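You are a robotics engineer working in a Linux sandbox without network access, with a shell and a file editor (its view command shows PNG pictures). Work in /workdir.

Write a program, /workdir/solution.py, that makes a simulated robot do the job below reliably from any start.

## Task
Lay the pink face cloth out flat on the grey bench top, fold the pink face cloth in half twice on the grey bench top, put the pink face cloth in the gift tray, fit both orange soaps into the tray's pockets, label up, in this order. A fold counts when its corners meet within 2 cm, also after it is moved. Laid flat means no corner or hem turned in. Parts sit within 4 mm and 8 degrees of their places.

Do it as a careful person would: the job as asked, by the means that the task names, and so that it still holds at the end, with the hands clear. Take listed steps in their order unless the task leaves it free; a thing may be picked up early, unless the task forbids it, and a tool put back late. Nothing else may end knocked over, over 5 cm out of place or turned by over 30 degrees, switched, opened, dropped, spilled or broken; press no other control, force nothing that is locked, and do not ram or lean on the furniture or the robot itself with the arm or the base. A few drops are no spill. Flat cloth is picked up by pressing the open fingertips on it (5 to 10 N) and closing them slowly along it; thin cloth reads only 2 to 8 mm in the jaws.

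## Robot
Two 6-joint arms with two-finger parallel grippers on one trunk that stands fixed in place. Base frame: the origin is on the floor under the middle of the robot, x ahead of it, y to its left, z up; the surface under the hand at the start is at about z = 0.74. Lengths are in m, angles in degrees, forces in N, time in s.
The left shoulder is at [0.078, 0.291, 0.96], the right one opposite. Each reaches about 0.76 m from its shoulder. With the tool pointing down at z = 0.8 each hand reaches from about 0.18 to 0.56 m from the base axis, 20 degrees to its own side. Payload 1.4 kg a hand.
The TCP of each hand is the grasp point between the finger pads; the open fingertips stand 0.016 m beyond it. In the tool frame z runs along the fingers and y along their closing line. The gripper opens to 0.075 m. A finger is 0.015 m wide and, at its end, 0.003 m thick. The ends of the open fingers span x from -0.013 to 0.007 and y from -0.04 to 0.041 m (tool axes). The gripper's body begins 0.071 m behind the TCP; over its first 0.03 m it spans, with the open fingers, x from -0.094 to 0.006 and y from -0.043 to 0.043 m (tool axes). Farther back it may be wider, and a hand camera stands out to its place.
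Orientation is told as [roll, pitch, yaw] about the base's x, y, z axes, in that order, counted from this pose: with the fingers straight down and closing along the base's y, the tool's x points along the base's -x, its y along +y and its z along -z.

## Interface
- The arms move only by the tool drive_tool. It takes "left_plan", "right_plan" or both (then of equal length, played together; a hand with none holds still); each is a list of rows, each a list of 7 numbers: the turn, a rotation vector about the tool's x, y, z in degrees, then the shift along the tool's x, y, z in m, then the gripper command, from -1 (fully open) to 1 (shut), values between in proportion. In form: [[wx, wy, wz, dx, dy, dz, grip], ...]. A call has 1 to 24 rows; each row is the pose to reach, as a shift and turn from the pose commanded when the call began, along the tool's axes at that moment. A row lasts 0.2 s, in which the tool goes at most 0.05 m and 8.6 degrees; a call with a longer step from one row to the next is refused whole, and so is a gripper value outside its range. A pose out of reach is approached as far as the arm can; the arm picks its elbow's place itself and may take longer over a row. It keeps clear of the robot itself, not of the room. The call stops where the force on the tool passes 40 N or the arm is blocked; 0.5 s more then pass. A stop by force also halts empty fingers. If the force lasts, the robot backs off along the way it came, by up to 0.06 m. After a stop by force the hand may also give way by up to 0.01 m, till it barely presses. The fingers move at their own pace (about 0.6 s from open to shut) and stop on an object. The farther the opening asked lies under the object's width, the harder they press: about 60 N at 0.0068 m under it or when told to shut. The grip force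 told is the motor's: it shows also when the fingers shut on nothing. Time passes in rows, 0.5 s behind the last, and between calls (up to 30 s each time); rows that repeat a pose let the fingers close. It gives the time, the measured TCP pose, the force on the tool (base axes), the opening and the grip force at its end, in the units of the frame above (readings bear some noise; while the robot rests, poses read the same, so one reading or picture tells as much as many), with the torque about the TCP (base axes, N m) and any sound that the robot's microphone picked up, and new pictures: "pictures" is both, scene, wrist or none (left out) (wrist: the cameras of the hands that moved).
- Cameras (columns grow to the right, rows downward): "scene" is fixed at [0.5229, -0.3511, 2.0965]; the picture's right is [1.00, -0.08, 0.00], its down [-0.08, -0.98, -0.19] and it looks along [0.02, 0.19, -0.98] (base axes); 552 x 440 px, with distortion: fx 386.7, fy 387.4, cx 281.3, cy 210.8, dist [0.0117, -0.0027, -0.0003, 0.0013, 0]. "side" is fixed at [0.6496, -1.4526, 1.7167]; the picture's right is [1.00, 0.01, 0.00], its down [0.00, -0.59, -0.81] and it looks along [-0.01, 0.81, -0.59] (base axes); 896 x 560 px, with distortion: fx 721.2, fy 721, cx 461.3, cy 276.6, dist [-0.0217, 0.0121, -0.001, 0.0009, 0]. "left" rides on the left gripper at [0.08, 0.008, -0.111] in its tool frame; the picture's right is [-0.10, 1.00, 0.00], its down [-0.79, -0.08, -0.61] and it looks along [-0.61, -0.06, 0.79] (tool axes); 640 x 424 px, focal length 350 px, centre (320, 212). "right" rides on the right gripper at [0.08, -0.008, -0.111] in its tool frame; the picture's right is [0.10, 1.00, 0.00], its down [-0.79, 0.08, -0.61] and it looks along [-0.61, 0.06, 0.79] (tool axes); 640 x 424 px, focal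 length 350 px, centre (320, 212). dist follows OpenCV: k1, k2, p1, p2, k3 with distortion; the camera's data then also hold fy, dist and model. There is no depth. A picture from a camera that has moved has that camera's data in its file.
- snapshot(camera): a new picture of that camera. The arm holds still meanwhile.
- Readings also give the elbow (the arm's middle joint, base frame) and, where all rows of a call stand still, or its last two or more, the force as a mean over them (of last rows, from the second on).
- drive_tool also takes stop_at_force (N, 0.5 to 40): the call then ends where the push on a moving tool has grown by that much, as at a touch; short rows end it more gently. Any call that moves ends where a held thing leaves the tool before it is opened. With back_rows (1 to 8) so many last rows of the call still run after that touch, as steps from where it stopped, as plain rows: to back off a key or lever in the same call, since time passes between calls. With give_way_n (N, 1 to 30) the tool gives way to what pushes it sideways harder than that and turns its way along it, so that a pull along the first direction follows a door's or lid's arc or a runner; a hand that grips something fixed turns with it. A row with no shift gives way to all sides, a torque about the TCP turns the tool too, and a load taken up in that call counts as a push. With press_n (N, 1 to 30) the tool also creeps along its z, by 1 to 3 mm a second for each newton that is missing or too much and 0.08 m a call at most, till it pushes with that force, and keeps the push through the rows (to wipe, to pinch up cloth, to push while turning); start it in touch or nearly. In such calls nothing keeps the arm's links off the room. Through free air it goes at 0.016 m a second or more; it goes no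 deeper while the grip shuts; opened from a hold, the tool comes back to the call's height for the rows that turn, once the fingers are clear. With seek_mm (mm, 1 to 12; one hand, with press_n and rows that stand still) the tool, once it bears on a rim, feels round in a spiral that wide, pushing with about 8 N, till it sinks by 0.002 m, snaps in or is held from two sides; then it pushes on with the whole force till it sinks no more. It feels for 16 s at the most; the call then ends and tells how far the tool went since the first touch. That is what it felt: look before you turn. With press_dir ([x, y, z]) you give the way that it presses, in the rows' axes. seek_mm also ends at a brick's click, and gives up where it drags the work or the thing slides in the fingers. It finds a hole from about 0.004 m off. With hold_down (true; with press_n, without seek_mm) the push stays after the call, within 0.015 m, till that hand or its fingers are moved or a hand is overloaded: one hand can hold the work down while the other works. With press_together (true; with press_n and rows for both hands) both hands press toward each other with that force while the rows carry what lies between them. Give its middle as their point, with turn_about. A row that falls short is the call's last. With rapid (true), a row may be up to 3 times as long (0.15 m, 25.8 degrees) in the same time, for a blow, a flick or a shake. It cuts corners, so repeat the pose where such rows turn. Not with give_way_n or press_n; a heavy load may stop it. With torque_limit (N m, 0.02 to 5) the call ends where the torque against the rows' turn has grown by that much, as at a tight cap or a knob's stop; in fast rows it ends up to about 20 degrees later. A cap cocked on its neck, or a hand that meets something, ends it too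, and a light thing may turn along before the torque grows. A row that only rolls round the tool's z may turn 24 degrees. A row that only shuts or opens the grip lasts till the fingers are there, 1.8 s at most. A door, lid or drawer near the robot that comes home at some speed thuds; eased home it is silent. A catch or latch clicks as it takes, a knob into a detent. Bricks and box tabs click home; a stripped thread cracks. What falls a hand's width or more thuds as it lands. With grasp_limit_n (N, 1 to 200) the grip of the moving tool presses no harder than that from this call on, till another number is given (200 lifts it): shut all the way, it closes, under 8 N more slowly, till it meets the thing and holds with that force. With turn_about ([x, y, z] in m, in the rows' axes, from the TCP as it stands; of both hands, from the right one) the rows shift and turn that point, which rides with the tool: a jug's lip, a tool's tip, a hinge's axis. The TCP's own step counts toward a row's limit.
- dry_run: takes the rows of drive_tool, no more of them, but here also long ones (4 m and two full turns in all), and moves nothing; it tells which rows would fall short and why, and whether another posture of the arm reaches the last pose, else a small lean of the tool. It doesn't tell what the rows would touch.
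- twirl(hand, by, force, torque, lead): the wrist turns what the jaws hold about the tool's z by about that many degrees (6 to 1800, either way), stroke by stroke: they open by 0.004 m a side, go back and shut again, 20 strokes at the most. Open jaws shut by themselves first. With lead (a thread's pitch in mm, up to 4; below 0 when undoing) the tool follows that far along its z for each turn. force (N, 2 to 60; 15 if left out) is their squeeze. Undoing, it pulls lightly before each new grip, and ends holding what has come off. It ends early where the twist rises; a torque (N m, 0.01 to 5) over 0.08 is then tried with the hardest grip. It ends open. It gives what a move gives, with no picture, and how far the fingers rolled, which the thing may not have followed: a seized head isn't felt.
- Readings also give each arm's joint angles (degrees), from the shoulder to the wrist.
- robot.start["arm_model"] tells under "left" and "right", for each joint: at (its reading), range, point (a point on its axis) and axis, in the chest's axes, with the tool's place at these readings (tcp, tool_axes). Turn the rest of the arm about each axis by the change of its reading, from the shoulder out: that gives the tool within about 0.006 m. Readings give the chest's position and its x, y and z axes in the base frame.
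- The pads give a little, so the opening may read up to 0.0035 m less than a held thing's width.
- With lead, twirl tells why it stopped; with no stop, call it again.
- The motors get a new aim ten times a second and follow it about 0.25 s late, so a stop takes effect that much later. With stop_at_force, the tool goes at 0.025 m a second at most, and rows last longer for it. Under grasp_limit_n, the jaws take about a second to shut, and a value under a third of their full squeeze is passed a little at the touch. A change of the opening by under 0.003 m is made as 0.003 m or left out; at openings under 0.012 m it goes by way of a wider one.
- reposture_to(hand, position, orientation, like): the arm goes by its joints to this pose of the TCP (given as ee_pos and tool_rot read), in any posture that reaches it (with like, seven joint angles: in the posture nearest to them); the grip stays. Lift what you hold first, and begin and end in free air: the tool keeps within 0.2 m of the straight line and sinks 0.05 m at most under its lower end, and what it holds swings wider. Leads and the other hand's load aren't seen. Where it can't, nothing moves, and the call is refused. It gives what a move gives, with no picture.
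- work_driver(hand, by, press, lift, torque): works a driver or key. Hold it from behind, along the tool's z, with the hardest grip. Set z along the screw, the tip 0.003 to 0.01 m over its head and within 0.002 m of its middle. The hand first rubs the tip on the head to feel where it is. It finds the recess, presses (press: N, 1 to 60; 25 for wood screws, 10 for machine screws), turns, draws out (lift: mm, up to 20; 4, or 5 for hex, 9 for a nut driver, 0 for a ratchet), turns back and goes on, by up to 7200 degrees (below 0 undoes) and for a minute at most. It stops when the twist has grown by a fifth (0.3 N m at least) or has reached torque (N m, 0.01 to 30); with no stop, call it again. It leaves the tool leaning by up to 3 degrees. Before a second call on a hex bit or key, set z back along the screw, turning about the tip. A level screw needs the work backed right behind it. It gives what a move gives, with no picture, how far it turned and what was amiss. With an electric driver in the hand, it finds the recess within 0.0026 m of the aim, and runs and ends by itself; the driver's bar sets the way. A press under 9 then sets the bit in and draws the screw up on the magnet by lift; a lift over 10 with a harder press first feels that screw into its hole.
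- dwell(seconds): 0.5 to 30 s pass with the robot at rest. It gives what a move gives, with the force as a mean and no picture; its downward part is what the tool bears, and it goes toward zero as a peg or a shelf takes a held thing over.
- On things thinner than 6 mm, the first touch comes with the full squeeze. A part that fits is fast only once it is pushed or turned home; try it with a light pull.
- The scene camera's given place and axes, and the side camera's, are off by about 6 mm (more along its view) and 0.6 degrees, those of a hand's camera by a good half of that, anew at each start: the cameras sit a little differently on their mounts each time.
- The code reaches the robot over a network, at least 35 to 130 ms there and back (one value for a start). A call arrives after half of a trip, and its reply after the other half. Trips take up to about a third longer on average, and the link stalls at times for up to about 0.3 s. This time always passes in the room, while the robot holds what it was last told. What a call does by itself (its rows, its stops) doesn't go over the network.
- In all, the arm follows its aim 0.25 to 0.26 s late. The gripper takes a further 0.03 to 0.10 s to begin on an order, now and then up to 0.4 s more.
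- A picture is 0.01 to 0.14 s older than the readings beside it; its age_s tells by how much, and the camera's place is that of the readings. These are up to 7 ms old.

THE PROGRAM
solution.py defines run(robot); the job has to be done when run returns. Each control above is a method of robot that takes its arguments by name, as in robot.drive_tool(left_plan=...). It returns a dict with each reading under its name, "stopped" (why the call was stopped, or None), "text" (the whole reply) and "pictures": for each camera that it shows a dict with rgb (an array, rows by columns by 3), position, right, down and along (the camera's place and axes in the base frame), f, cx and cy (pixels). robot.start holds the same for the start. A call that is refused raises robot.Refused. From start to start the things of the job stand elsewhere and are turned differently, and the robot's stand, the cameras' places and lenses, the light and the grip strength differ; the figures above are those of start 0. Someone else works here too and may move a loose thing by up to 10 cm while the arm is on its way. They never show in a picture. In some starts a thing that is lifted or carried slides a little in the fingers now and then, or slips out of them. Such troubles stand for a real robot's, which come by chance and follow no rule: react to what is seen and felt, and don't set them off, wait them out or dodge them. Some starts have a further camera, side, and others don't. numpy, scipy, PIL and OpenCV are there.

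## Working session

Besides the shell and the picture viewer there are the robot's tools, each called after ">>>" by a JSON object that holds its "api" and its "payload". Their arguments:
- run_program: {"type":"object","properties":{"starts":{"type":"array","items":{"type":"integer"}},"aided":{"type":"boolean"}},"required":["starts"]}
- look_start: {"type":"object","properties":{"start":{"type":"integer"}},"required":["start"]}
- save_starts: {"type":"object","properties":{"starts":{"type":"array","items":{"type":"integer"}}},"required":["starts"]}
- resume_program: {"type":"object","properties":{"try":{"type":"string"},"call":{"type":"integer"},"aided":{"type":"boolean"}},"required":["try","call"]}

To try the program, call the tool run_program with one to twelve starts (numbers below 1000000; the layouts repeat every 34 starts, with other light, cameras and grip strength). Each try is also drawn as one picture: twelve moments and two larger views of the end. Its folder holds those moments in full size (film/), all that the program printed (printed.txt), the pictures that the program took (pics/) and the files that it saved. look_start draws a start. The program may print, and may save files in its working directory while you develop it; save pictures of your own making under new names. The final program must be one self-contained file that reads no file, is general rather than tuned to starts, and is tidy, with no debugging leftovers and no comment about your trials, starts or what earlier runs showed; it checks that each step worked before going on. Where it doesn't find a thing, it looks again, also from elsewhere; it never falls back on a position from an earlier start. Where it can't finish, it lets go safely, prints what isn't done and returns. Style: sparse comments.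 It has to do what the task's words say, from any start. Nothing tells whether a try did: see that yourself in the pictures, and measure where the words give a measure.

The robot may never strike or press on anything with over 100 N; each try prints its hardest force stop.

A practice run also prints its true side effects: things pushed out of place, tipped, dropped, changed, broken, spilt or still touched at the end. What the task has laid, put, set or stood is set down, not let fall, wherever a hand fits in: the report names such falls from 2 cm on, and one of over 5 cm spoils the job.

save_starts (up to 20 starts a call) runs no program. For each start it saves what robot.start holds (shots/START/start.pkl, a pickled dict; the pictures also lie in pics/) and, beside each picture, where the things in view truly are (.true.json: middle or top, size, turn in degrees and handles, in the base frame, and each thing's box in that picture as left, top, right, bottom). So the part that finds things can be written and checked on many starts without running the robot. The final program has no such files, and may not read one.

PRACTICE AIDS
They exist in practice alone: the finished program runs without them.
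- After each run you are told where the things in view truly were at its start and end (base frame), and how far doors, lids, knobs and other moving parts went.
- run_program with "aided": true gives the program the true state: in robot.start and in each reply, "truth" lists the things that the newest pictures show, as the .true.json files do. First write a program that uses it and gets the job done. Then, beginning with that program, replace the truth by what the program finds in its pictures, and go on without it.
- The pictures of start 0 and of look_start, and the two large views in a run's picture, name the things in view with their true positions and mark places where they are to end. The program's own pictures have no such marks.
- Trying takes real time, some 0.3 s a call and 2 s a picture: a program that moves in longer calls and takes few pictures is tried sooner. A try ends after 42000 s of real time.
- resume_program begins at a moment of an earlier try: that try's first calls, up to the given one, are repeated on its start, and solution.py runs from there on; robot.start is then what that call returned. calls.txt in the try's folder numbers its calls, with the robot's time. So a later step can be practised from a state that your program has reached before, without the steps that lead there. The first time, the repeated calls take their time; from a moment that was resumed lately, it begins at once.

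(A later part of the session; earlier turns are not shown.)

```bash
cd /workdir; ls; ls src; wc -l src/*.py; ls runs | tail -30
```

```text
__pycache__
an.py
an2.py
an3.py
an4.py
cd.py
cr.py
cs.py
e1.py
e2.py
e3.py
e4.py
e5.py
e6.py
ex.py
f1.py
f1v.py
f2.py
f3.py
fake.py
geo.py
h2.py
jv.py
keys.py
kin.py
lib0.py
lib1.py
log.txt
mk.sh
mont.py
ov.py
pics
pk.py
pv.py
runs
seg.sh
shots
shots.json
sm.sh
solution.py
src
start0
sv.py
t1.py
t10.py
t11.py
t2.py
t3.py
t4.py
t5.py
t6.py
t7.py
t8.py
t9.py
t_scene.py
t_tips.py
tl.py
tr.sh
v
vw.py
vw2.py
wv.py
a_base.py
b_vision.py
c_rig.py
d_things.py
e_cloth.py
f_soap.py
x10.py
x11.py
x12.py
x13.py
x14.py
x15.py
x16.py
x17.py
x18.py
x19.py
x20.py
x21.py
x22.py
x9.py
z_dev.py
   199 src/a_base.py
   242 src/b_vision.py
   256 src/c_rig.py
   197 src/d_things.py
   541 src/e_cloth.py
   200 src/f_soap.py
    21 src/x10.py
     6 src/x11.py
    38 src/x12.py
    30 src/x13.py
    17 src/x14.py
    23 src/x15.py
    30 src/x16.py
     7 src/x17.py
    14 src/x18.py
    35 src/x19.py
    50 src/x20.py
    33 src/x21.py
    39 src/x22.py
    21 src/x9.py
    79 src/z_dev.py
  2078 total
025_start4
026_start10
026_start12
026_start19
026_start2
026_start22
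026_start26
026_start3
026_start33
026_start4
026_start5
026_start8
026_start9
027_start10
028_start10
028_start12
028_start19
028_start2
028_start22
028_start26
028_start3
028_start33
028_start4
028_start5
028_start8
028_start9
029_start4
030_start4
031_start4
032_start4
```

```bash
cd /workdir; cat src/a_base.py src/b_vision.py
```

```text
"""Spread a face cloth, fold it twice, lay it in the gift tray and seat two soaps."""
import itertools
import math
import re

import cv2
import numpy as np
from scipy.optimize import least_squares
from scipy.spatial.transform import Rotation as Rot

BENCH = 0.74
TIP = 0.016
SPAN = 0.075
CLOTH = 0.265
SIGN = {'left': 1.0, 'right': -1.0}
HANDS = tuple(SIGN)
UP = np.array([0.0, 0.0, 1.0])
DOWN = np.diag([-1.0, 1.0, -1.0])


class Failed(Exception):
    """A step that did not work."""


# ---------------------------------------------------------------- geometry

def norm(v):
    return float(np.linalg.norm(v))


def unit(v):
    return np.asarray(v, float) / max(norm(v), 1e-9)


def bearing(v):
    return math.degrees(math.atan2(v[1], v[0]))


def heading(a):
    return np.array([math.cos(math.radians(a)), math.sin(math.radians(a))])


def left_of(v):
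    return np.array([-v[1], v[0]])


def wrap(a, period=360):
    return (a + period / 2) % period - period / 2


def rx(a):
    c, s = math.cos(a), math.sin(a)
    return np.array([[1, 0, 0], [0, c, -s], [0, s, c]])


def ry(a):
    c, s = math.cos(a), math.sin(a)
    return np.array([[c, 0, s], [0, 1, 0], [-s, 0, c]])


def rz(a):
    c, s = math.cos(a), math.sin(a)
    return np.array([[c, -s, 0], [s, c, 0], [0, 0, 1]])


def turn_of(vector):
    return cv2.Rodrigues(np.asarray(vector, float))[0]


def turn_between(a, b):
    return Rot.from_matrix(a.T @ b).as_rotvec()


def tool(yaw, pitch=0.0, roll=0.0):
    """Fingers down and closing across `yaw`; pitch points them along it, roll to its left."""
    return rz(math.radians(yaw)) @ rx(math.radians(roll)) @ ry(-math.radians(pitch)) @ DOWN


def over(xy, height, R):
    """TCP position that has the fingertips `height` above the bench at xy."""
    return np.array([xy[0], xy[1], BENCH + height]) - TIP * R[:, 2]


def tips(p, R):
    return p + TIP * R[:, 2]


# ---------------------------------------------------------------- arm model

UPPER, FORE, WRIST, BEND = 0.264, 0.2522, 0.0737, math.radians(13.76)
HAND = np.array([0.044, 0.0, 0.1666])
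LIMITS = np.radians([[-144, 169], [-84, 114], [38, 171], [-82, 82], [7, 173], [-112, 112]])
STIFFNESS = np.array([80.0, 80.0, 80.0, 10.0, 10.0, 10.0])
FRICTION = np.radians([0.3, 1.2, 0.9, 0.65, 0.4, 0.55])
# Spheres round the gripper, the wrist and the camera: tool x, y, z and radius.
BULK = np.array([[0, 0.03, 0, 0.012], [0, -0.03, 0, 0.012], [-0.02, 0.04, -0.09, 0.022],
                 [-0.02, -0.04, -0.09, 0.022], [-0.06, 0, -0.095, 0.045],
                 [-0.044, 0, -0.1666, 0.069], [0.09, 0, -0.111, 0.02]])
PLATFORM = np.array([0.175, 0.41, 0.865])


def base_of(hand):
    return np.array([0.06, 0.3 * SIGN[hand], 0.96])


def forward(hand, q):
    """TCP position, orientation and position Jacobian at joint angles q."""
    s = SIGN[hand]
    A = rz(-s * q[0])

    def link(a):
        return A[:, 0] * math.sin(a) + UP * math.cos(a)

    shoulder = base_of(hand) + 0.02 * A[:, 0]
    elbow = shoulder + UPPER * link(q[1])
    knuckle = elbow + FORE * link(q[1] + q[2] - BEND)
    pitch = q[1] + q[2] + q[3]
    wrist = knuckle + WRIST * link(pitch)
    B = A @ ry(pitch - math.pi)
    C = B @ rx(s * (q[4] - math.pi / 2))
    R = C @ rz(s * q[5]) @ DOWN
    p = wrist + R @ HAND
    axes = np.array([-s * UP, A[:, 1], A[:, 1], A[:, 1], s * B[:, 0], s * C[:, 2]])
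    points = np.array([base_of(hand), shoulder, elbow, knuckle, wrist, wrist])
    return p, R, np.cross(axes, p - points).T


def inverse(hand, p, R):
    s = SIGN[hand]
    w = p - R @ HAND - base_of(hand)
    azimuth = math.atan2(w[1], w[0])
    M = rz(-azimuth) @ R @ DOWN
    pitch = math.atan2(M[0, 2], M[2, 2]) + math.pi
    x = math.hypot(w[0], w[1]) - 0.02 - WRIST * math.sin(pitch)
    z = w[2] - WRIST * math.cos(pitch)
    k = (x * x + z * z - UPPER ** 2 - FORE ** 2) / (2 * UPPER * FORE)
    if abs(k) > 1:
        return None
    bend = math.acos(k)
    lift = math.atan2(x, z) - math.atan2(FORE * math.sin(bend), UPPER + FORE * k)
    side = math.asin(-max(-1.0, min(1.0, M[1, 2])))
    return np.array([-s * azimuth, lift, bend + BEND, pitch - lift - bend - BEND,
                     s * side + math.pi / 2, s * math.atan2(M[1, 0], M[1, 1])])


def reaches(hand, p, R):
    q = inverse(hand, p, R)
    if q is None or (q < LIMITS[:, 0]).any() or (q > LIMITS[:, 1]).any():
        return False
    centres = p + BULK[:, :3] @ R.T
    beyond = np.maximum(np.c_[centres[:, 0], abs(centres[:, 1]), centres[:, 2]] - PLATFORM, 0)
    post = np.linalg.norm(centres[:, :2] - base_of(hand)[:2], axis=1) - 0.06
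    return bool((np.minimum(np.linalg.norm(beyond, axis=1), post) > BULK[:, 3]).all())


def gap_between(a, b):
    """Free room between two grippers at poses a and b."""
    ca, cb = a[0] + BULK[:, :3] @ a[1].T, b[0] + BULK[:, :3] @ b[1].T
    return float((np.linalg.norm(ca[:, None] - cb, axis=2) - BULK[:, 3, None] - BULK[:, 3]).min())


def leaning(hand, xy, height, R):
    """The pose nearest to R with the fingertips at a place, leaning as far as the reach needs."""
    out = unit(np.asarray(xy) - base_of(hand)[:2])
    axis = np.array([out[1], -out[0], 0])
    for twist in (0, 10, -10, 20, -20, 35, -35):
        for tilt in [*range(0, 76, 2), *range(-2, -30, -2)]:
            Q = turn_of(axis * math.radians(tilt)) @ rz(math.radians(twist)) @ R
            if reaches(hand, over(xy, height, Q), Q):
                return over(xy, height, Q), Q
    raise Failed(f'the {hand} hand cannot reach [{xy[0]:.2f}, {xy[1]:.2f}]')


def grasps(hand, xy, wanted, slack=0):
    """Ways to set the fingertips down at xy, near one of the (yaw, roll) wanted: (cost, orientation)."""
    found = []
    margin = 0.012 * unit(np.asarray(xy) - base_of(hand)[:2])
    for rank, (yaw, roll) in enumerate(wanted):
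        for off in range(-slack, slack + 1, 10 if slack > 20 else 5):
            for pitch in range(-32, 37, 4):
                R = tool(yaw + off, pitch, roll)
                if all(reaches(hand, over(xy + k * margin, z, R), R) for k, z in ((-0.5, -0.02), (1, 0), (1, 0.04))):
                    found.append((abs(off) + 0.7 * abs(pitch) + 12 * rank, R))
    return sorted(found, key=lambda f: f[0])


def across(direction):
    """Both ways of closing the fingers across a direction."""
    return [(bearing(direction), 0), (bearing(direction) + 180, 0)]


def along(inward, lean):
    """Both ways of closing the fingers along a direction, pointing into it by `lean`."""
    return [(bearing(inward) - 90, lean), (bearing(inward) + 90, -lean)]


def yaw_of(R):
    return bearing(R[:, 1]) - 90

# ---------------------------------------------------------------- pictures

# Corners of a finger in the tool frame, y counted outward from its pad.
FINGER = np.array([[0.008, 0, 0.016], [0.008, 0.003, 0.016], [-0.013, 0, 0.016], [-0.013, 0.003, 0.016],
                   [0.007, 0.025, -0.05], [0.007, -0.001, -0.05], [-0.05, -0.001, -0.05],
                   [-0.04, 0.028, -0.05], [0.007, 0.025, -0.075]])
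HOUSING = np.array([[x, y, z] for x in (0.006, -0.09) for y in (-0.046, 0.046) for z in (-0.056, -0.1)])


class View:
    """A picture with its camera, and its colours as measured against the grey bench."""

    def __init__(self, picture):
        self.rgb = np.asarray(picture['rgb'], np.float32)
        self.at = np.array(picture['position'], float)
        u, _, vt = np.linalg.svd([picture['right'], picture['down'], picture['along']])
        self.axes = u @ vt
        self.K = np.array([[picture['f'], 0, picture['cx']],
                           [0, picture.get('fy') or picture['f'], picture['cy']], [0, 0, 1.0]])
        self.dist = np.array(np.zeros(5) if picture.get('dist') is None else picture['dist'], float)
        self.seen = np.ones(self.rgb.shape[:2], np.uint8)
        self.grey = None

    def pixels(self, points):
        c = (np.asarray(points, float) - self.at) @ self.axes.T
        depth = np.maximum(c[..., 2], 1e-3)
        x, y = c[..., 0] / depth, c[..., 1] / depth
        k1, k2, p1, p2, k3 = self.dist
        r2 = np.minimum(x * x + y * y, 2.0)
        g = 1 + r2 * (k1 + r2 * (k2 + r2 * k3))
        x, y = x * g + 2 * p1 * x * y + p2 * (r2 + 2 * x * x), y * g + p1 * (r2 + 2 * y * y) + 2 * p2 * x * y
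        return np.stack([self.K[0, 0] * x + self.K[0, 2], self.K[1, 1] * y + self.K[1, 2]], -1)

    def hide(self, points):
        hull = cv2.convexHull(self.pixels(points).astype(np.int32))
        cv2.fillConvexPoly(self.seen, hull, 0)
        cv2.polylines(self.seen, [hull], True, 0, 4)

    def hide_gripper(self, p, R, width):
        for part in [HOUSING] + [(FINGER + [0, width / 2, 0]) * [1, s, 1] for s in (1, -1)]:
            self.hide(p + part @ R.T)

    def hide_pink(self):
        r, g, b = cv2.split(cv2.blur(self.rgb, (5, 5)) / self.grey)
        pink = (r > 1.1 * g) & (g - b < 0.03 * g + 0.4 * (r - g))
        pink = cv2.morphologyEx(pink.astype(np.uint8), cv2.MORPH_OPEN, np.ones((7, 7), np.uint8))
        self.seen[cv2.dilate(pink, np.ones((9, 9), np.uint8)) > 0] = 0

    def mount_error(self, p, R, width):
        """How far the camera sits from its given place, in tool axes, going by the fingertips."""
        ends = p + np.array([[0.007, s * (width / 2 + 0.0016), TIP] for s in (1, -1)]) @ R.T
        grey = cv2.GaussianBlur(self.rgb.mean(2), (0, 0), 0.8)
        found = []
        for u, v in self.pixels(ends).astype(int):
            window = grey[v - 30:v + 40, u - 32:u + 33]
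            dark, bright = np.percentile(window, (4, 60))
            labels = cv2.connectedComponents((window < (dark + bright) / 2).astype(np.uint8))[1]
            rows, columns = np.nonzero(labels == np.bincount(labels[-1], minlength=2)[1:].argmax() + 1)
            if bright < 1.6 * dark or not len(rows) or rows.min() < 3:
                return None
            end = columns[rows < rows.min() + 3]
            if np.ptp(end) > 14:
                return None
            found.append([u - 32 + end.mean(), v - 30 + rows.min() - 0.5])
        fit = least_squares(lambda d: (self.pixels(ends - R @ d) - found).ravel(), np.zeros(3), x_scale=0.001)
        return fit.x if abs(fit.fun).max() < 4 and norm(fit.x) < 0.015 else None

    def balance(self, region=None):
        """Take the commonest nearly colourless tone as the bench's grey."""
        rgb = cv2.blur(self.rgb, (5, 5))
        use = (self.seen > 0) if region is None else region
        px = rgb[use & (rgb.max(2) < 250) & (rgb.min(2) > 45)][::3]
        ab = np.log(px[:, [0, 2]] / px[:, 1:2])
        plain = (ab[:, 0] < 0.12) & (abs(ab[:, 1] + 0.03) < 0.18) & (ab[:, 0] > -0.22)
        self.grey = np.median(px[plain], 0) if plain.sum() > 200 else np.full(3, 160.0)


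class Patch:
    """A view redrawn from straight above on a level plane; columns run along x, rows along y."""

    def __init__(self, view, low, high, res, z=BENCH + 0.003):
        self.low, self.res = np.array(low, float), res
        xs, ys = np.meshgrid(np.arange(low[0], high[0], res), np.arange(low[1], high[1], res))
        uv = view.pixels(np.stack([xs, ys, np.full_like(xs, z)], -1)).astype(np.float32)
        rgb = cv2.remap(view.rgb, uv, None, cv2.INTER_LINEAR, borderMode=cv2.BORDER_REPLICATE)
        self.seen = cv2.remap(view.seen, uv, None, cv2.INTER_NEAREST) > 0
        self.xy = np.stack([xs, ys], -1)
        rgb = cv2.GaussianBlur(rgb, (0, 0), 0.8)
        self.glare = rgb[..., 0] > 249
        rgb = rgb * (view.grey[1] / view.grey)
        self.light = rgb[..., 1] / view.grey[1]
        self.red = (rgb[..., 0] - rgb[..., 1]) / (rgb[..., 1] + 12)
        self.yellow = (rgb[..., 1] - rgb[..., 2]) / (rgb[..., 1] + 12)
        self.rgb = rgb  #DEV

    def place(self, px):
        return self.low + np.asarray(px, float) * self.res

    def pink(self):
        level = np.where(self.yellow < 0.03 + 0.4 * self.red, self.red, 0).astype(np.float32)
        size = int(0.03 / self.res) | 1
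        smooth = cv2.blur(level, (size // 5 | 1, size // 5 | 1))
        peak = cv2.dilate(smooth, np.ones((size, size), np.uint8))
        # The cloth is the first thing to be overexposed, and then loses its colour.
        mask = (level > np.clip(0.5 * peak, 0.06, 0.17)) | (self.glare & (self.yellow < 0.09))
        mask &= self.seen & (self.light > 0.2)
        return cv2.morphologyEx(mask.astype(np.uint8), cv2.MORPH_OPEN, np.ones((3, 3), np.uint8))

    def wood(self):
        return ramp(self.yellow, 0.08, 0.18) * ramp(self.red, -0.08, -0.02) * self.seen

    def mean_over(self, level, yaw, *boxes):
        """At each place, the mean level in boxes (x, y, half length, half width) turned by yaw."""
        half = int(max(math.hypot(abs(x) + a, abs(y) + b) for x, y, a, b in boxes) / self.res) + 2
        xy = np.stack(np.meshgrid(*[np.arange(-half, half + 1) * self.res] * 2), -1)
        u, v = xy @ heading(yaw), xy @ heading(yaw + 90)
        kernel = sum(np.clip(0.5 + np.minimum(a - abs(u - x), b - abs(v - y)) / self.res, 0, 1)
                     for x, y, a, b in boxes)
        return cv2.filter2D(level.astype(np.float32), -1, kernel / kernel.sum(), borderType=cv2.BORDER_CONSTANT)


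def ramp(level, start, end):
    return np.clip((level - start) / (end - start), 0, 1)


def fit_line(points):
    middle = points.mean(0)
    return middle, np.linalg.svd(points - middle, full_matrices=False)[2][0]


def crossing(a, b):
    return a[0] + a[1] * np.linalg.solve(np.c_[a[1], -b[1]], b[0] - a[0])[0]


class Corner:
    def __init__(self, index, xy, inward, angle):
        self.index, self.xy, self.inward, self.angle = index, xy, inward, angle


class Outline:
    """The cloth's silhouette: points 2 mm apart, anticlockwise, and its corners."""

    STEP = 0.002

    def __init__(self, points):
        if cv2.contourArea(points.astype(np.float32), True) < 0:
            points = points[::-1]
        points = sum(np.roll(points, k, 0) for k in range(-2, 3)) / 5
        ring = np.vstack([points, points[:1]])
        run = np.r_[0, np.cumsum(np.linalg.norm(np.diff(ring, axis=0), axis=1))]
        at = np.arange(0, run[-1], self.STEP)
        self.points = np.c_[np.interp(at, run, ring[:, 0]), np.interp(at, run, ring[:, 1])]
        m = cv2.moments((self.points * 1000).astype(np.float32))
        self.area = m['m00'] / 1e6
        self.centre = np.array([m['m10'], m['m01']]) / m['m00'] / 1000
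        self.corners = self.find_corners()

    def stretch(self, a, b):
        return self.points[np.arange(a, b + 1) % len(self.points)]

    def find_corners(self):
        pts = self.points
        ahead = np.roll(pts, -14, 0) - np.roll(pts, -3, 0)
        behind = np.roll(pts, 3, 0) - np.roll(pts, 14, 0)
        bend = wrap(np.degrees(np.arctan2(ahead[:, 1], ahead[:, 0]) - np.arctan2(behind[:, 1], behind[:, 0])))
        bend = sum(np.roll(bend, k) for k in range(-3, 4)) / 7
        peak = np.max([np.roll(bend, k) for k in range(-12, 13)], 0)
        corners = []
        for i in np.flatnonzero((bend >= peak) & (bend > 38)):
            inward = unit(unit(ahead[i]) - unit(behind[i]))
            near = self.stretch(i - 6, i + 6)
            k = int(np.argmin(near @ inward))
            corners.append(Corner(i + k - 6, near[k], inward, 180 - bend[i]))
        return corners

    def between(self, a, b):
        return self.stretch(a.index, a.index + (b.index - a.index) % len(self.points))

    def bulge(self, a, b):
        """How far the outline strays from the straight line from corner a on to corner b."""
        return float(abs((self.between(a, b) - a.xy) @ left_of(unit(b.xy - a.xy))).max())

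    def quad(self):
        """The four crossings of the sides of the enclosing rectangle, each side fitted by itself."""
        box = cv2.boxPoints(cv2.minAreaRect((self.points * 1000).astype(np.float32))) / 1000
        if cv2.contourArea(box.astype(np.float32), True) < 0:
            box = box[::-1]
        ends = [int(np.argmin(np.linalg.norm(self.points - c, axis=1))) for c in box]
        lines = []
        for a, b in zip(ends, ends[1:] + ends[:1]):
            side = self.stretch(a, a + (b - a) % len(self.points))
            lines.append(fit_line(side[len(side) // 10:len(side) - len(side) // 10]))
        return np.array([crossing(lines[i - 1], lines[i]) for i in range(4)])

    def is_like(self, other):
        return np.linalg.norm(self.points[::5, None] - other.points, axis=2).min(1).mean() < 0.005

    def is_flat(self):
        if self.area < 0.955 * CLOTH ** 2:
            return False
        quad = self.quad()
        sides = np.linalg.norm(quad - np.roll(quad, 1, 0), axis=1)
        cut = max(np.linalg.norm(self.points - c, axis=1).min() for c in quad)
        return sides.min() > 0.955 * CLOTH and cut < 0.011


def find_cloth(view):
    patch = Patch(view, (0.05, -0.85), (1.0, 0.95), 0.0015)
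    mask = cv2.morphologyEx(patch.pink(), cv2.MORPH_CLOSE, np.ones((3, 3), np.uint8))
    contours = cv2.findContours(mask, cv2.RETR_EXTERNAL, cv2.CHAIN_APPROX_NONE)[0]
    best, most = None, 0.03
    for contour in contours:
        if 0.006 < cv2.contourArea(contour) * patch.res ** 2 < 1.4 * CLOTH ** 2:
            inside = cv2.drawContours(np.zeros_like(mask), [contour], 0, 1, -1) > 0
            pinkness = np.percentile(patch.red[inside] - patch.yellow[inside], 80)
            if pinkness > most:
                best, most = contour, pinkness
    return None if best is None else Outline(patch.place(best[:, 0]))


def match_outline(view, points, xy, radius, search, z):
    """Where a hand camera sees the stretch of the outline round xy: the shift, or None."""
    res, half = 0.001, 1.5 * radius + search
    patch = Patch(view, xy - half, xy + half, res, BENCH + z)
    sample = np.where(patch.seen, 2.0 * patch.pink() - 1, 0)
    pad = int(search / res)
    drawn = np.zeros(np.add(sample.shape, 2 * pad), np.uint8)
    cv2.fillPoly(drawn, [np.round(((points - patch.low) / res + pad) * 8).astype(np.int32)], 1, shift=3)
    drawn = 2 * drawn.astype(np.float32) - 1
    shifts = (pad - np.stack(np.meshgrid(np.arange(2 * pad + 1), np.arange(2 * pad + 1)), -1)) * res
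    shift = np.zeros(2)
    for spread in (max(radius, 0.8 * search), radius, radius):
        weight = np.exp(-((patch.xy - xy - shift) ** 2).sum(-1) / (2 * spread ** 2)) * patch.seen
        if (weight * (sample > 0)).sum() < 0.03 * weight.sum():
            return None
        score = cv2.matchTemplate(drawn, (sample * weight / weight.sum()).astype(np.float32), cv2.TM_CCORR)
        best = np.unravel_index(np.argmax(score - 0.015 * (shifts ** 2).sum(-1) / search ** 2), score.shape)
        shift = shifts[best]
    DBG['match'] = round(float(score[best]), 2)  #DEV
    return shift if score[best] > 0.7 and abs(shift).max() < search else None
```

```bash
cd /workdir; cat src/c_rig.py
```

```text
# ---------------------------------------------------------------- motion

class Arm:
    """What one arm was told, what it is meant to do, and how it lags."""

    def __init__(self, pose, width):
        self.sent = self.goal = pose
        self.width = width
        self.adrift = False
        self.side = np.zeros(6)
        self.lead = np.array([-FRICTION, FRICTION])
        self.mounts = []
        self.grey = None


class Rig:
    """Moves the hands through absolute poses, leading each joint by its friction."""

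    def __init__(self, robot):
        self.robot = robot
        self.reply = robot.start
        self.scene = None, None
        self.has_side = 'side' in self.reply.get('pictures', {})
        self.arms = {h: Arm(self.pose(h), 0.0 if self.squeeze(h) > 3 else self.width(h)) for h in HANDS}
        for hand in HANDS:
            if hand in self.reply.get('pictures', {}):
                self.hand_view(hand)

    def pose(self, hand):
        R = Rot.from_euler('xyz', self.reply[hand + '_tool_rot'], degrees=True).as_matrix() @ DOWN
        return np.array(self.reply[hand + '_ee_pos'], float), R

    def width(self, hand):
        return self.reply[hand + '_width']

    def squeeze(self, hand):
        return self.reply[hand + '_finger_force']

    def aims(self, hand, poses, push):
        arm = self.arms[hand]
        before, aims = inverse(hand, *arm.goal), []
        for p, R, width in poses:
            q = inverse(hand, p, R)
            if q is not None and before is not None:
                arm.side = np.clip(arm.side + (q - before) / math.radians(0.25), -1, 1)
                lead = arm.lead.mean(0) + arm.side * (arm.lead[1] - arm.lead[0]) / 2
                if push:
                    lead = lead - push * forward(hand, q)[2][2] / STIFFNESS
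                p, R, _ = forward(hand, q + lead)
            aims.append((p, R, width))
            before = q
        return aims

    @staticmethod
    def subdivide(starts, paths, step, degrees):
        rows, now = {h: [] for h in paths}, dict(starts)
        for stops in zip(*paths.values()):
            legs, count = {}, 1
            for hand, stop in zip(paths, stops):
                p0, R0, w0 = now[hand]
                now[hand] = p, R, w = [old if new is None else new for old, new in zip(now[hand], stop)]
                legs[hand] = p0, R0, w0, p - p0, turn_between(R0, R), w - w0
                count = max(count, math.ceil(norm(p - p0) / step - 1e-6),
                            math.ceil(math.degrees(norm(legs[hand][4])) / degrees - 1e-6))
            for hand, (p0, R0, w0, dp, dr, dw) in legs.items():
                rows[hand] += [(p0 + f * dp, R0 @ turn_of(f * dr), w0 + f * dw)
                               for f in np.arange(1, count + 1) / count]
        return rows

    def plans(self, rows):
        plans = {}
        for hand, poses in rows.items():
            (p0, R0), before = self.arms[hand].sent, np.zeros(3)
            plan = plans[hand + '_plan'] = []
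            for p, R, width in poses:
                turn = np.degrees(turn_between(R0, R))
                before = min((turn, turn - 360 * unit(turn)), key=lambda t: norm(t - before))
                plan.append(np.r_[before, R0.T @ (p - p0), np.clip(round(1 - 2 * width / SPAN, 4), -1, 1)].tolist())
        return plans

    def feasible(self, rows):
        sparse = {h: r[::-math.ceil(len(r) / 24)][::-1] for h, r in rows.items()}
        text = self.robot.dry_run(**self.plans(sparse))['text']
        if 'fall short' in text: log('  | DRY', text[:200])  #DEV
        return 'fall short' not in text

    def move(self, paths, step=0.03, push=0.0, hold=0, check=False, pictures=None, **options):
        """Play paths of (position, orientation, opening), None keeping a value; True if not cut short."""
        arms = {h: self.arms[h] for h in paths}
        sides = {h: a.side for h, a in arms.items()}
        pace = 3 if options.get('rapid') else 1
        poses = self.subdivide({h: (*a.goal, a.width) for h, a in arms.items()}, paths, step, 7.5 * pace)
        aims = {h: self.aims(h, poses[h], push) for h in arms}
        rows = self.subdivide({h: (*a.sent, a.width) for h, a in arms.items()}, aims, 0.049 * pace, 8.4 * pace)
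        if check and not self.feasible(rows):
            for hand, arm in arms.items():
                arm.side = sides[hand]
            return False
        rows = {h: r + r[-1:] * hold for h, r in rows.items()}
        left = len(next(iter(rows.values())))
        while left:
            done = min(left, 24)
            extra = {'pictures': pictures} if pictures and done == left else {}
            self.reply = self.robot.drive_tool(**self.plans({h: r[:done] for h, r in rows.items()}),
                                               **options, **extra)
            dev_reply(self.reply)  #DEV
            short = re.findall(r'out of reach.*?row (\d+).*?short by ([\d.]+) m', self.reply['text'])
            if short:
                done = min(int(row) for row, _ in short)
            for hand, arm in arms.items():
                *arm.sent, arm.width = rows[hand][done - 1]
                arm.adrift |= bool(short)
            if self.reply['stopped'] or any(float(by) > 0.003 for _, by in short):
                for hand, arm in arms.items():
                    arm.goal, arm.side = self.pose(hand), np.zeros(6)
                    if self.reply['stopped']:
                        arm.sent = arm.goal
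                return False
            rows, left = {h: r[done:] for h, r in rows.items()}, left - done
        for hand, arm in arms.items():
            arm.goal = poses[hand][-1][:2]
        return True

    def stay(self, hands, rows=1, **options):
        return self.move({h: [(None, None, None)] * rows for h in hands}, **options)

    def grip(self, hands, width, **options):
        return self.move({h: [(None, None, width)] for h in hands}, **options)

    def travel(self, goals, width=None, then=None, **options):
        """Go to poses through free air along the joints' own arcs, and on through `then`."""
        paths = {}
        for hand, goal in goals.items():
            q0, q1 = inverse(hand, *self.arms[hand].goal), inverse(hand, *goal)
            paths[hand] = [(*goal, width)] if q0 is None else (q0, q1)
        count = 1
        for hand, ends in paths.items():
            if len(ends) == 2:
                (p0, R0), (p1, R1) = self.arms[hand].goal, goals[hand]
                count = max(count, math.ceil(norm(p1 - p0) / 0.037),
                            math.ceil(math.degrees(norm(turn_between(R0, R1))) / 7))
        for hand, ends in paths.items():
            if len(ends) == 2:
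                floor = min(self.arms[hand].goal[0][2], goals[hand][0][2])
                steps = [forward(hand, ends[0] + (ends[1] - ends[0]) * k / count)[:2] for k in range(1, count + 1)]
                paths[hand] = [(np.r_[p[:2], max(p[2], floor)], R, width) for p, R in steps]
            else:
                paths[hand] = ends * count
            paths[hand] += then[hand] if then else []
        return self.move(paths, step=0.044, check=True, **options)

    def settle(self, hands, within=0.002, tries=3, **options):
        """Work off what the joints' friction has left of the error."""
        for _ in range(tries):
            astray = []
            for hand in hands:
                arm, now = self.arms[hand], self.pose(hand)
                if norm(now[0] - arm.goal[0]) < within and norm(turn_between(now[1], arm.goal[1])) < 0.02:
                    continue
                wanted, reached = inverse(hand, *arm.goal), inverse(hand, *now)
                if wanted is None or reached is None:
                    continue
                astray.append(hand)
                for j, error in enumerate(wanted - reached):
                    if abs(error) > math.radians(0.07):
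                        if abs(arm.side[j]) > 0.9:
                            arm.lead[int(arm.side[j] > 0), j] += 0.9 * error
                        arm.side[j] = math.copysign(1, error)
                arm.lead = np.clip(arm.lead, np.array([-FRICTION, FRICTION]) - 0.025,
                                   np.array([-FRICTION, FRICTION]) + 0.025)
            if not astray:
                break
            self.stay(hands, 2, **options)

    def rise(self, hands, height, width=None):
        """Straight up until the fingertips are that high."""
        paths = {}
        for hand in hands:
            p, R = self.arms[hand].goal
            end = tips(p, R)
            if end[2] < BENCH + height - 0.002:
                paths[hand] = [(*leaning(hand, end[:2], height, R), width)]
        return self.move(paths) if paths else True

    def park(self, hands=HANDS):
        """Out of the way at the sides, with open fingers."""
        goals = {}
        for hand in hands:
            R = tool(55 * SIGN[hand])
            goal = over((0.21, 0.53 * SIGN[hand]), 0.17, R), R
            if norm(self.arms[hand].goal[0] - goal[0]) > 0.01:
                goals[hand] = goal
        self.rise(goals, 0.1)
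        if goals and not self.travel(goals, SPAN):
            for hand in goals:
                self.arms[hand].adrift = True
        for hand, (p, R) in goals.items():
            arm = self.arms[hand]
            if arm.adrift:
                rpy = Rot.from_matrix(R @ DOWN).as_euler('xyz', degrees=True)
                try:
                    self.reply = self.robot.reposture_to(hand=hand, position=p.tolist(), orientation=rpy.tolist())
                except self.robot.Refused:
                    continue
                dev_show(self, hand, 'reposture')  #DEV
                arm.sent = arm.goal = self.pose(hand) if self.reply['stopped'] else (p, R)
                arm.side, arm.adrift = np.zeros(6), False

    def hand_view(self, hand):
        """The hand camera's picture in the last reply, placed by the fingertips that it shows."""
        if hand not in self.reply.get('pictures', {}):
            self.stay([hand], pictures='wrist')
        arm, view = self.arms[hand], View(self.reply['pictures'][hand])
        p, R = self.pose(hand)
        if self.width(hand) > 0.035 and self.squeeze(hand) < 2:
            error = view.mount_error(p, R, self.width(hand))
            if error is not None:
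                arm.mounts.append(error)
        if arm.mounts:
            view.at = view.at + R @ np.median(arm.mounts, 0)
        view.hide_gripper(p, R, self.width(hand))
        view.balance()
        return view

    def fixed_view(self, camera='scene'):
        reply = self.robot.snapshot(camera=camera)
        dev_reply(reply)  #DEV
        view = View(reply['pictures'][camera])
        ahead = [[0.3, -0.3, BENCH], [0.75, -0.3, BENCH], [0.75, 0.35, BENCH], [0.3, 0.35, BENCH]]
        region = cv2.fillConvexPoly(np.zeros_like(view.seen), view.pixels(ahead).astype(np.int32), 1)
        view.balance(region > 0)
        return view

    def outlooks(self):
        """Views of the bench: the scene camera's first, then those from elsewhere."""
        self.park()
        if self.scene[0] is not self.reply:
            self.scene = self.reply, self.fixed_view()
        yield self.scene[1]
        yield self.fixed_view()
        if self.has_side:
            yield self.fixed_view('side')
        for y in (0.25, 0.0):
            for hand in HANDS:
                R = tool(0, 55)
                if self.travel({hand: leaning(hand, (0.4, y * SIGN[hand]), 0.4, R)}, hold=1, pictures='wrist'):
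                    view = self.hand_view(hand)
                    self.park()
                    yield view

    def search(self, finder, what):
        for view in self.outlooks():
            found = finder(view)
            if found:
                return found
        raise Failed(f'{what} is not to be seen')
```

```bash
cd /workdir; sed -n 1,290p src/e_cloth.py
```

```text
# ---------------------------------------------------------------- the cloth

EDGE = {1: 0.003, 2: 0.013, 3: 0.009, 4: 0.02}


class Spot:
    """A pinch at `at`, steered by the outline's point `mark`.

    At an edge, one finger pins the cloth there while the other sweeps the edge `inward` against it;
    the hand leans as it closes, so that the sweeping finger stays `step` below the pinning one.
    """

    def __init__(self, at, mark, R, inward=None, step=0.0):
        self.at, self.mark, self.R, self.inward, self.step = at, mark, R, inward, step
        self.trim, self.radius = 0.0, 0.035

    def pads(self, pose, width):
        """The ends of the pinning and of the sweeping finger."""
        p, R = pose
        half = width / 2 * R[:, 1] * np.sign(R[:2, 1] @ self.inward)
        return tips(p, R) + half, tips(p, R) - half

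    def stop(self, width, height, rock=0.0):
        """The fingertips' middle at an opening, with the lower one at a height, and the orientation."""
        if self.inward is None:
            return self.at, height, width, self.R
        lean = self.trim + math.asin(min((self.step + rock) / max(width, 0.016), VAR['most']))
        R = turn_of(-lean * np.r_[left_of(self.inward), 0]) @ self.R
        back = width / 2 * R[:2, 1] * np.sign(R[:2, 1] @ self.inward)
        return self.at - back, height + width / 2 * abs(R[2, 1]), width, R


def pair_of_grasps(places, options, room):
    """The cheapest orientations for both hands that keep them apart: (cost, orientations), or None."""
    left, right = (options[h][:50] for h in HANDS)
    for cost, *turns in sorted(((a[0] + b[0], a[1], b[1]) for a in left for b in right), key=lambda p: p[0]):
        if gap_between(*[(over(places[h], 0, R), R) for h, R in zip(HANDS, turns)]) > room:
            return cost, dict(zip(HANDS, turns))
    return None


def swing_of(point, centre, to):
    """How far the cloth turns, like a trailer, when it is dragged by a point, and how much it may buckle."""
    angle = wrap(bearing(centre - point) - bearing(point - to))
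    left = math.atan(math.tan(math.radians(angle / 2)) * math.exp(-norm(to - point) / 0.25))
    return 2 * math.degrees(left) - angle, max(abs(angle) - 65, 0)


class Cloth:
    def __init__(self, rig):
        self.rig = rig
        self.shift = {h: np.zeros(2) for h in HANDS}
        self.sighted = set()
        self.tried, self.doubled = [], []
        self.tray = None
        self.near = np.array([0.31, 0.15])
        self.ahead = np.array([1.0, 0.0])

    def place(self, x, y):
        """A point of the work area, counted from the middle of its near side."""
        return self.near + x * self.ahead + y * left_of(self.ahead)

    def look(self):
        """The cloth's outline, with the hands out of the way; also keeps the work area clear of the tray."""
        self.tray = self.rig.search(find_tray, 'the tray')
        outline = self.rig.search(find_cloth, 'the cloth')
        self.near[1] = np.clip(points_of(self.tray, CUBE * TRAY)[:, 1].max() + 0.2, 0.15, 0.26)
        dev_outline(outline)  #DEV
        return outline

    def sight(self, hand, points, mark, radius=0.035, search=0.04, z=0.003):
        """Update where this hand finds what an outline shows; returns the change, or None."""
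        change = match_outline(self.rig.hand_view(hand), points + self.shift[hand], mark + self.shift[hand],
                               radius, search if hand in self.sighted else 0.06, z)
        log('  sight', hand, None if change is None else (change * 1000).round(), (self.shift[hand] * 1000).round(), DBG.pop('match', ''))  #DEV
        if change is not None:
            self.shift[hand] = self.shift[hand] + change
            self.sighted.add(hand)
            for other in set(HANDS) - self.sighted:
                self.shift[other] = 0.7 * self.shift[hand]
        return change

    def paths(self, ways, turns=None):
        """Poses that take the fingertips through stops (xy, height, opening, orientation), the wrists leaning apart."""
        paths = {h: [] for h in ways}
        for stops in zip(*ways.values()):
            axis = np.r_[left_of(unit(stops[0][0] - stops[-1][0])), 0]
            for tilt in np.radians(np.arange(0, 25, 2)):
                poses = [leaning(h, stop[0] + self.shift[h], stop[1],
                                 turn_of(SIGN[h] * tilt * axis) @ (stop[3] if len(stop) > 3 else turns[h]))
                         for h, stop in zip(ways, stops)]
                if len(poses) < 2 or gap_between(*poses) > 0.028:
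                    break
            for hand, pose, stop in zip(ways, poses, stops):
                paths[hand].append((*pose, stop[2] if len(stop) > 2 else None))
        return paths

    def hover(self, shape, spots, width, layers):
        """Bring the open fingers over the spots as the hands' own cameras see them."""
        rig, height = self.rig, 0.014 + 0.005 * layers

        def above(z):
            return self.paths({h: [s.stop(width, z)] for h, s in spots.items()})

        high = {h: path[0][:2] for h, path in above(height + 0.055).items()}
        if not rig.travel(high, width, then=above(height + 0.022), hold=1, pictures='wrist'):
            return False
        for look in range(3):
            changes = [self.sight(h, shape, s.mark, s.radius, z=EDGE[layers]) for h, s in spots.items()]
            if any(c is None for c in changes):
                return False
            if look and max(map(norm, changes)) < 0.008:
                break
            if not rig.move(above(height), step=0.012, hold=1, check=True):
                return False
            rig.settle(list(spots), 0.003, 2)
            rig.stay(list(spots), pictures='wrist')
        return True

    def gauge(self, hand, shape, spot, layers):
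        """Note the point of the cloth on which the inner finger has come down; returns how far it is off."""
        p, R = self.rig.pose(hand)
        pad = spot.pads((p, R), self.rig.width(hand))[0]
        level = pad[2] + min(0.007 * R[2, 0], -0.013 * R[2, 0]) - BENCH
        self.sight(hand, shape, spot.mark, 0.022, 0.02, level + EDGE[layers] - EDGE[1])
        off, spot.at = pad[:2] - self.shift[hand] - spot.at, pad[:2] - self.shift[hand]
        log(f'  gauge {hand[0]} in={off @ spot.inward * 1000:.1f} side={off @ left_of(spot.inward) * 1000:.1f} level={level * 1000:.1f}')  #DEV
        return off

    def pinch(self, shape, spots, width, layers=1, exact=False, push=6.0):
        """Pinch the cloth at the spots; False if it is not there or not caught."""
        rig = self.rig
        if not self.hover(shape, spots, width, layers):
            return False

        def close(hands, widths, lift=0.0, rock=0.0, **options):
            paths = self.paths({h: [s.stop(w, lift + 0.001, rock) for w in widths] for h, s in spots.items()})
            return rig.move({h: paths[h] for h in hands}, **options)

        def touch(rock, finger, **options):
            """Bear down on one finger alone; returns the heights at which it is read."""
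            close(spots, [width], 0.0 if finger else 0.003 * layers - 0.001, rock, step=0.008)
            close(spots, [width], 0.0, rock, push=VAR['feel'], hold=2, **options)
            dev_show(rig, list(spots), 'touch')  #DEV
            return {h: s.pads(rig.pose(h), width)[finger][2] for h, s in spots.items()}

        if exact:
            bench, clear = touch(0.007, 1), 0.004 + 0.005 * layers
            for tries in range(3):
                shifts, wanted = dict(self.shift), {h: s.at for h, s in spots.items()}
                close(spots, [width], clear, -0.005, step=0.012)
                cloth = touch(-0.005, 0, pictures='wrist')
                offs = {h: self.gauge(h, shape, s, layers) for h, s in spots.items()}
                if tries == 2 or all(abs(offs[h] @ s.inward) < 0.006 and norm(offs[h]) < 0.01 for h, s in spots.items()):
                    break
                log('NOTE again')  #DEV
                close(spots, [width], clear, -0.005, step=0.012)
                for hand, spot in spots.items():
                    spot.at, self.shift[hand] = wanted[hand], shifts[hand] - 0.8 * offs[hand]
            for hand, spot in spots.items():
                spot.trim = np.clip(cloth[hand] - bench[hand] - spot.step - VAR['bias'][layers], -0.005, 0.005) / width
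                log(f'  LEVEL {hand[0]} layers={layers} bench={(bench[hand] - BENCH) * 1000:.1f} step={(cloth[hand] - bench[hand]) * 1000:.1f} trim={math.degrees(spot.trim):.1f}')  #DEV
        elif not close(spots, [width], step=0.008):
            return False
        # Small changes of the opening get lost, so the last one is large.
        widths = [*np.linspace(width, 0.013, math.ceil((width - 0.013) / 0.0045) + 1), VAR['shut'] * exact]
        if not close(spots, widths, push=push, hold=3):
            close(spots, [0], push=push, hold=2)
        dev_show(rig, list(spots), 'pinch')  #DEV
        slack = [h for h in spots if rig.squeeze(h) < 5]
        if slack:
            close(slack, [0.008, 0], push=push, hold=3)
            dev_show(rig, slack, 'regrip')  #DEV
        return all(rig.width(h) > 0.001 for h in spots)

    def carry(self, ways, turns=None, step=0.02, **options):
        """Take the fingertips through their stops; False if the cloth is lost on the way."""
        done = self.rig.move(self.paths(ways, turns), step=step, check=True, **options)
        dev_show(self.rig, list(ways), 'carry')  #DEV
        return done and all(self.rig.width(h) > 0.0008 for h in ways)

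    def let_go(self, hands, width=0.045):
        """Bring whatever is held down to the bench, open and lift off."""
        rig = self.rig
        paths = {}
        for hand in hands:
            p, R = rig.arms[hand].goal
            if tips(p, R)[2] > BENCH + 0.045 and 0.0008 < rig.width(hand) < 0.025:
                paths[hand] = [(*leaning(hand, tips(p, R)[:2], 0.04, R), None)]
        if paths:
            rig.move(paths)
        poses = {h: rig.arms[h].goal for h in hands if rig.arms[h].width < 0.025}
        if poses:
            rig.move({h: [(p + f * width / 2 * abs(R[2, 1]) * UP, R, f * width) for f in (0.3, 0.65, 1)]
                      for h, (p, R) in poses.items()}, hold=1)
        rig.rise(hands, 0.1)

    # Spreading

    def staleness(self, xy):
        return sum(norm(xy - old) < 0.03 for old in self.tried[-10:] + 4 * self.doubled)

    def hems(self, outline):
        """Pairs of corners that may be the ends of one hem: (doubt, corner, next corner), the likeliest first."""
        corners, found = outline.corners, []
        for i, a in enumerate(corners):
            for b in (corners[(i + k) % len(corners)] for k in (1, 2, 3)[:len(corners) - 1]):
                length = norm(b.xy - a.xy)
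                doubt = (abs(length - CLOTH) + outline.bulge(a, b)
                         + 0.002 * (max(a.angle - 100, 0) + max(b.angle - 100, 0)))
                if doubt < 0.065 and length < CLOTH + 0.02:
                    found.append((1000 * doubt + 5 * (self.staleness(a.xy) + self.staleness(b.xy)), a, b))
        return sorted(found, key=lambda f: f[0])

    def lay_stop(self, hand, x, z):
        return self.place(0.025 + x, SIGN[hand] * (CLOTH / 2 - 0.018)), z

    def hem_holds(self, a, b):
        """Ways for both hands to take a hem by its ends: (cost, spots, orientations at the end)."""
        inward = left_of(unit(b.xy - a.xy))
        for pair, by_edge in itertools.product(((a, b), (b, a)), (True, False)):
            ends, side = dict(zip(HANDS, pair)), unit(pair[0].xy - pair[1].xy)
            square = wrap(bearing(left_of(self.ahead)) - bearing(side))
            if abs(square) > 68:
                continue
            if by_edge:
                places = {h: c.xy - SIGN[h] * 0.018 * side + 0.012 * inward for h, c in ends.items()}
                options = {h: grasps(h, places[h] + self.shift[h], along(inward, 7), 20) for h in HANDS}
            else:
                places = {h: c.xy + 0.02 * c.inward for h, c in ends.items()}
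                options = {h: grasps(h, places[h] + self.shift[h], across(c.inward), 40) for h, c in ends.items()}
            for hand in HANDS:
                xy, z = self.lay_stop(hand, 0, 0)
                finals = [tool(yaw_of(R) + square, 12) for _, R in options[hand]]
                options[hand] = [o for o, R in zip(options[hand], finals)
                                 if abs(wrap(yaw_of(R) - bearing(xy - base_of(hand)[:2]))) < 106]
            found = pair_of_grasps(places, options, 0.025)
            if found:
                cost, turns = found
                spots = {h: Spot(places[h] + 0.016 * inward, c.xy, turns[h], inward) if by_edge
                         else Spot(places[h], c.xy, turns[h]) for h, c in ends.items()}
                cost = 0.2 * cost + 0.1 * abs(square) + (0 if by_edge else VAR['corner'] + 20 * (pair[0] is b))
                yield cost, spots, {h: tool(yaw_of(turns[h]) + square, 12) for h in HANDS}

    def hang_and_lay(self, outline, spots, turns):
        """Lift a hem till the cloth hangs free, then draw it down flat toward the robot."""
        log('LAY', 'corner' if spots['left'].inward is None else 'edge', 'rapid' * (VAR['k'] % 2), *[s.mark.round(2) for s in spots.values()])  #DEV

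        def ways(stops):
            return {h: [self.lay_stop(h, x, z) for x, z in stops] for h in HANDS}

        marks = [s.mark for s in spots.values()]
        self.tried += marks
        if self.pinch(outline.points, spots, 0.044):
            doubled = [s.mark for h, s in spots.items() if self.rig.width(h) > 0.0051]
            if doubled and len(self.doubled) < 3:
                log('NOTE doubled')  #DEV
                self.doubled += doubled
                return self.let_go(HANDS)
            self.doubled = []
            up = ways([(0.15, 0.2), (0.26, 0.31), (0.34, 0.295)])
            if (self.carry({h: [(s.at, 0.05)] for h, s in spots.items()}, {h: s.R for h, s in spots.items()})
                    and self.carry(up, turns, 0.03, hold=3)):
                dev_side(self.rig)  #DEV
                if VAR['k'] % 2:
                    self.carry(ways([(0.34, 0.275), (0.34, 0.275), (0.25, 0.24), (0.16, 0.165), (0.095, 0.09), (0.06, 0.055),
                                     (0.035, 0.032), (0.015, 0.017), (0, 0.008)]), turns, 0.12, rapid=True)
                else:
                    self.carry(ways([(0.34, 0.26), (0.22, 0.21), (0.13, 0.11), (0.045, 0.035), (0, 0.008)]), turns, 0.03)
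        self.let_go(HANDS)

    def drags_to_bring(self, outline, a, b):
        """Drags by either end of a hem, costed by how well it then lies for both hands."""
        drags = []
        for corner, other, sign in ((a, b, 1), (b, a, -1)):
            for x in np.arange(0.0, 0.26, 0.03):
                for y in np.arange(-0.13, 0.2, 0.03):
                    to = self.place(x, y)
                    swing, buckle = swing_of(corner.xy, outline.centre, to)
                    if buckle < 20 and norm(to - corner.xy) > 0.05:
                        end = to + rz(math.radians(swing))[:2, :2] @ (other.xy - corner.xy)
                        cost = (norm(to - self.place(0.04, 0.13 * sign)) ** 2
                                + norm(end - self.place(0.04, -0.13 * sign)) ** 2
                                + 20 * min((end - self.near) @ self.ahead + 0.03, 0) ** 2)
                        drags.append((cost + 0.01 * self.staleness(corner.xy) + 0.001 * buckle, corner, to))
        return drags

    def drags_to_open(self, outline):
        """Long outward drags, by the corners that look most like the cloth's own."""
```

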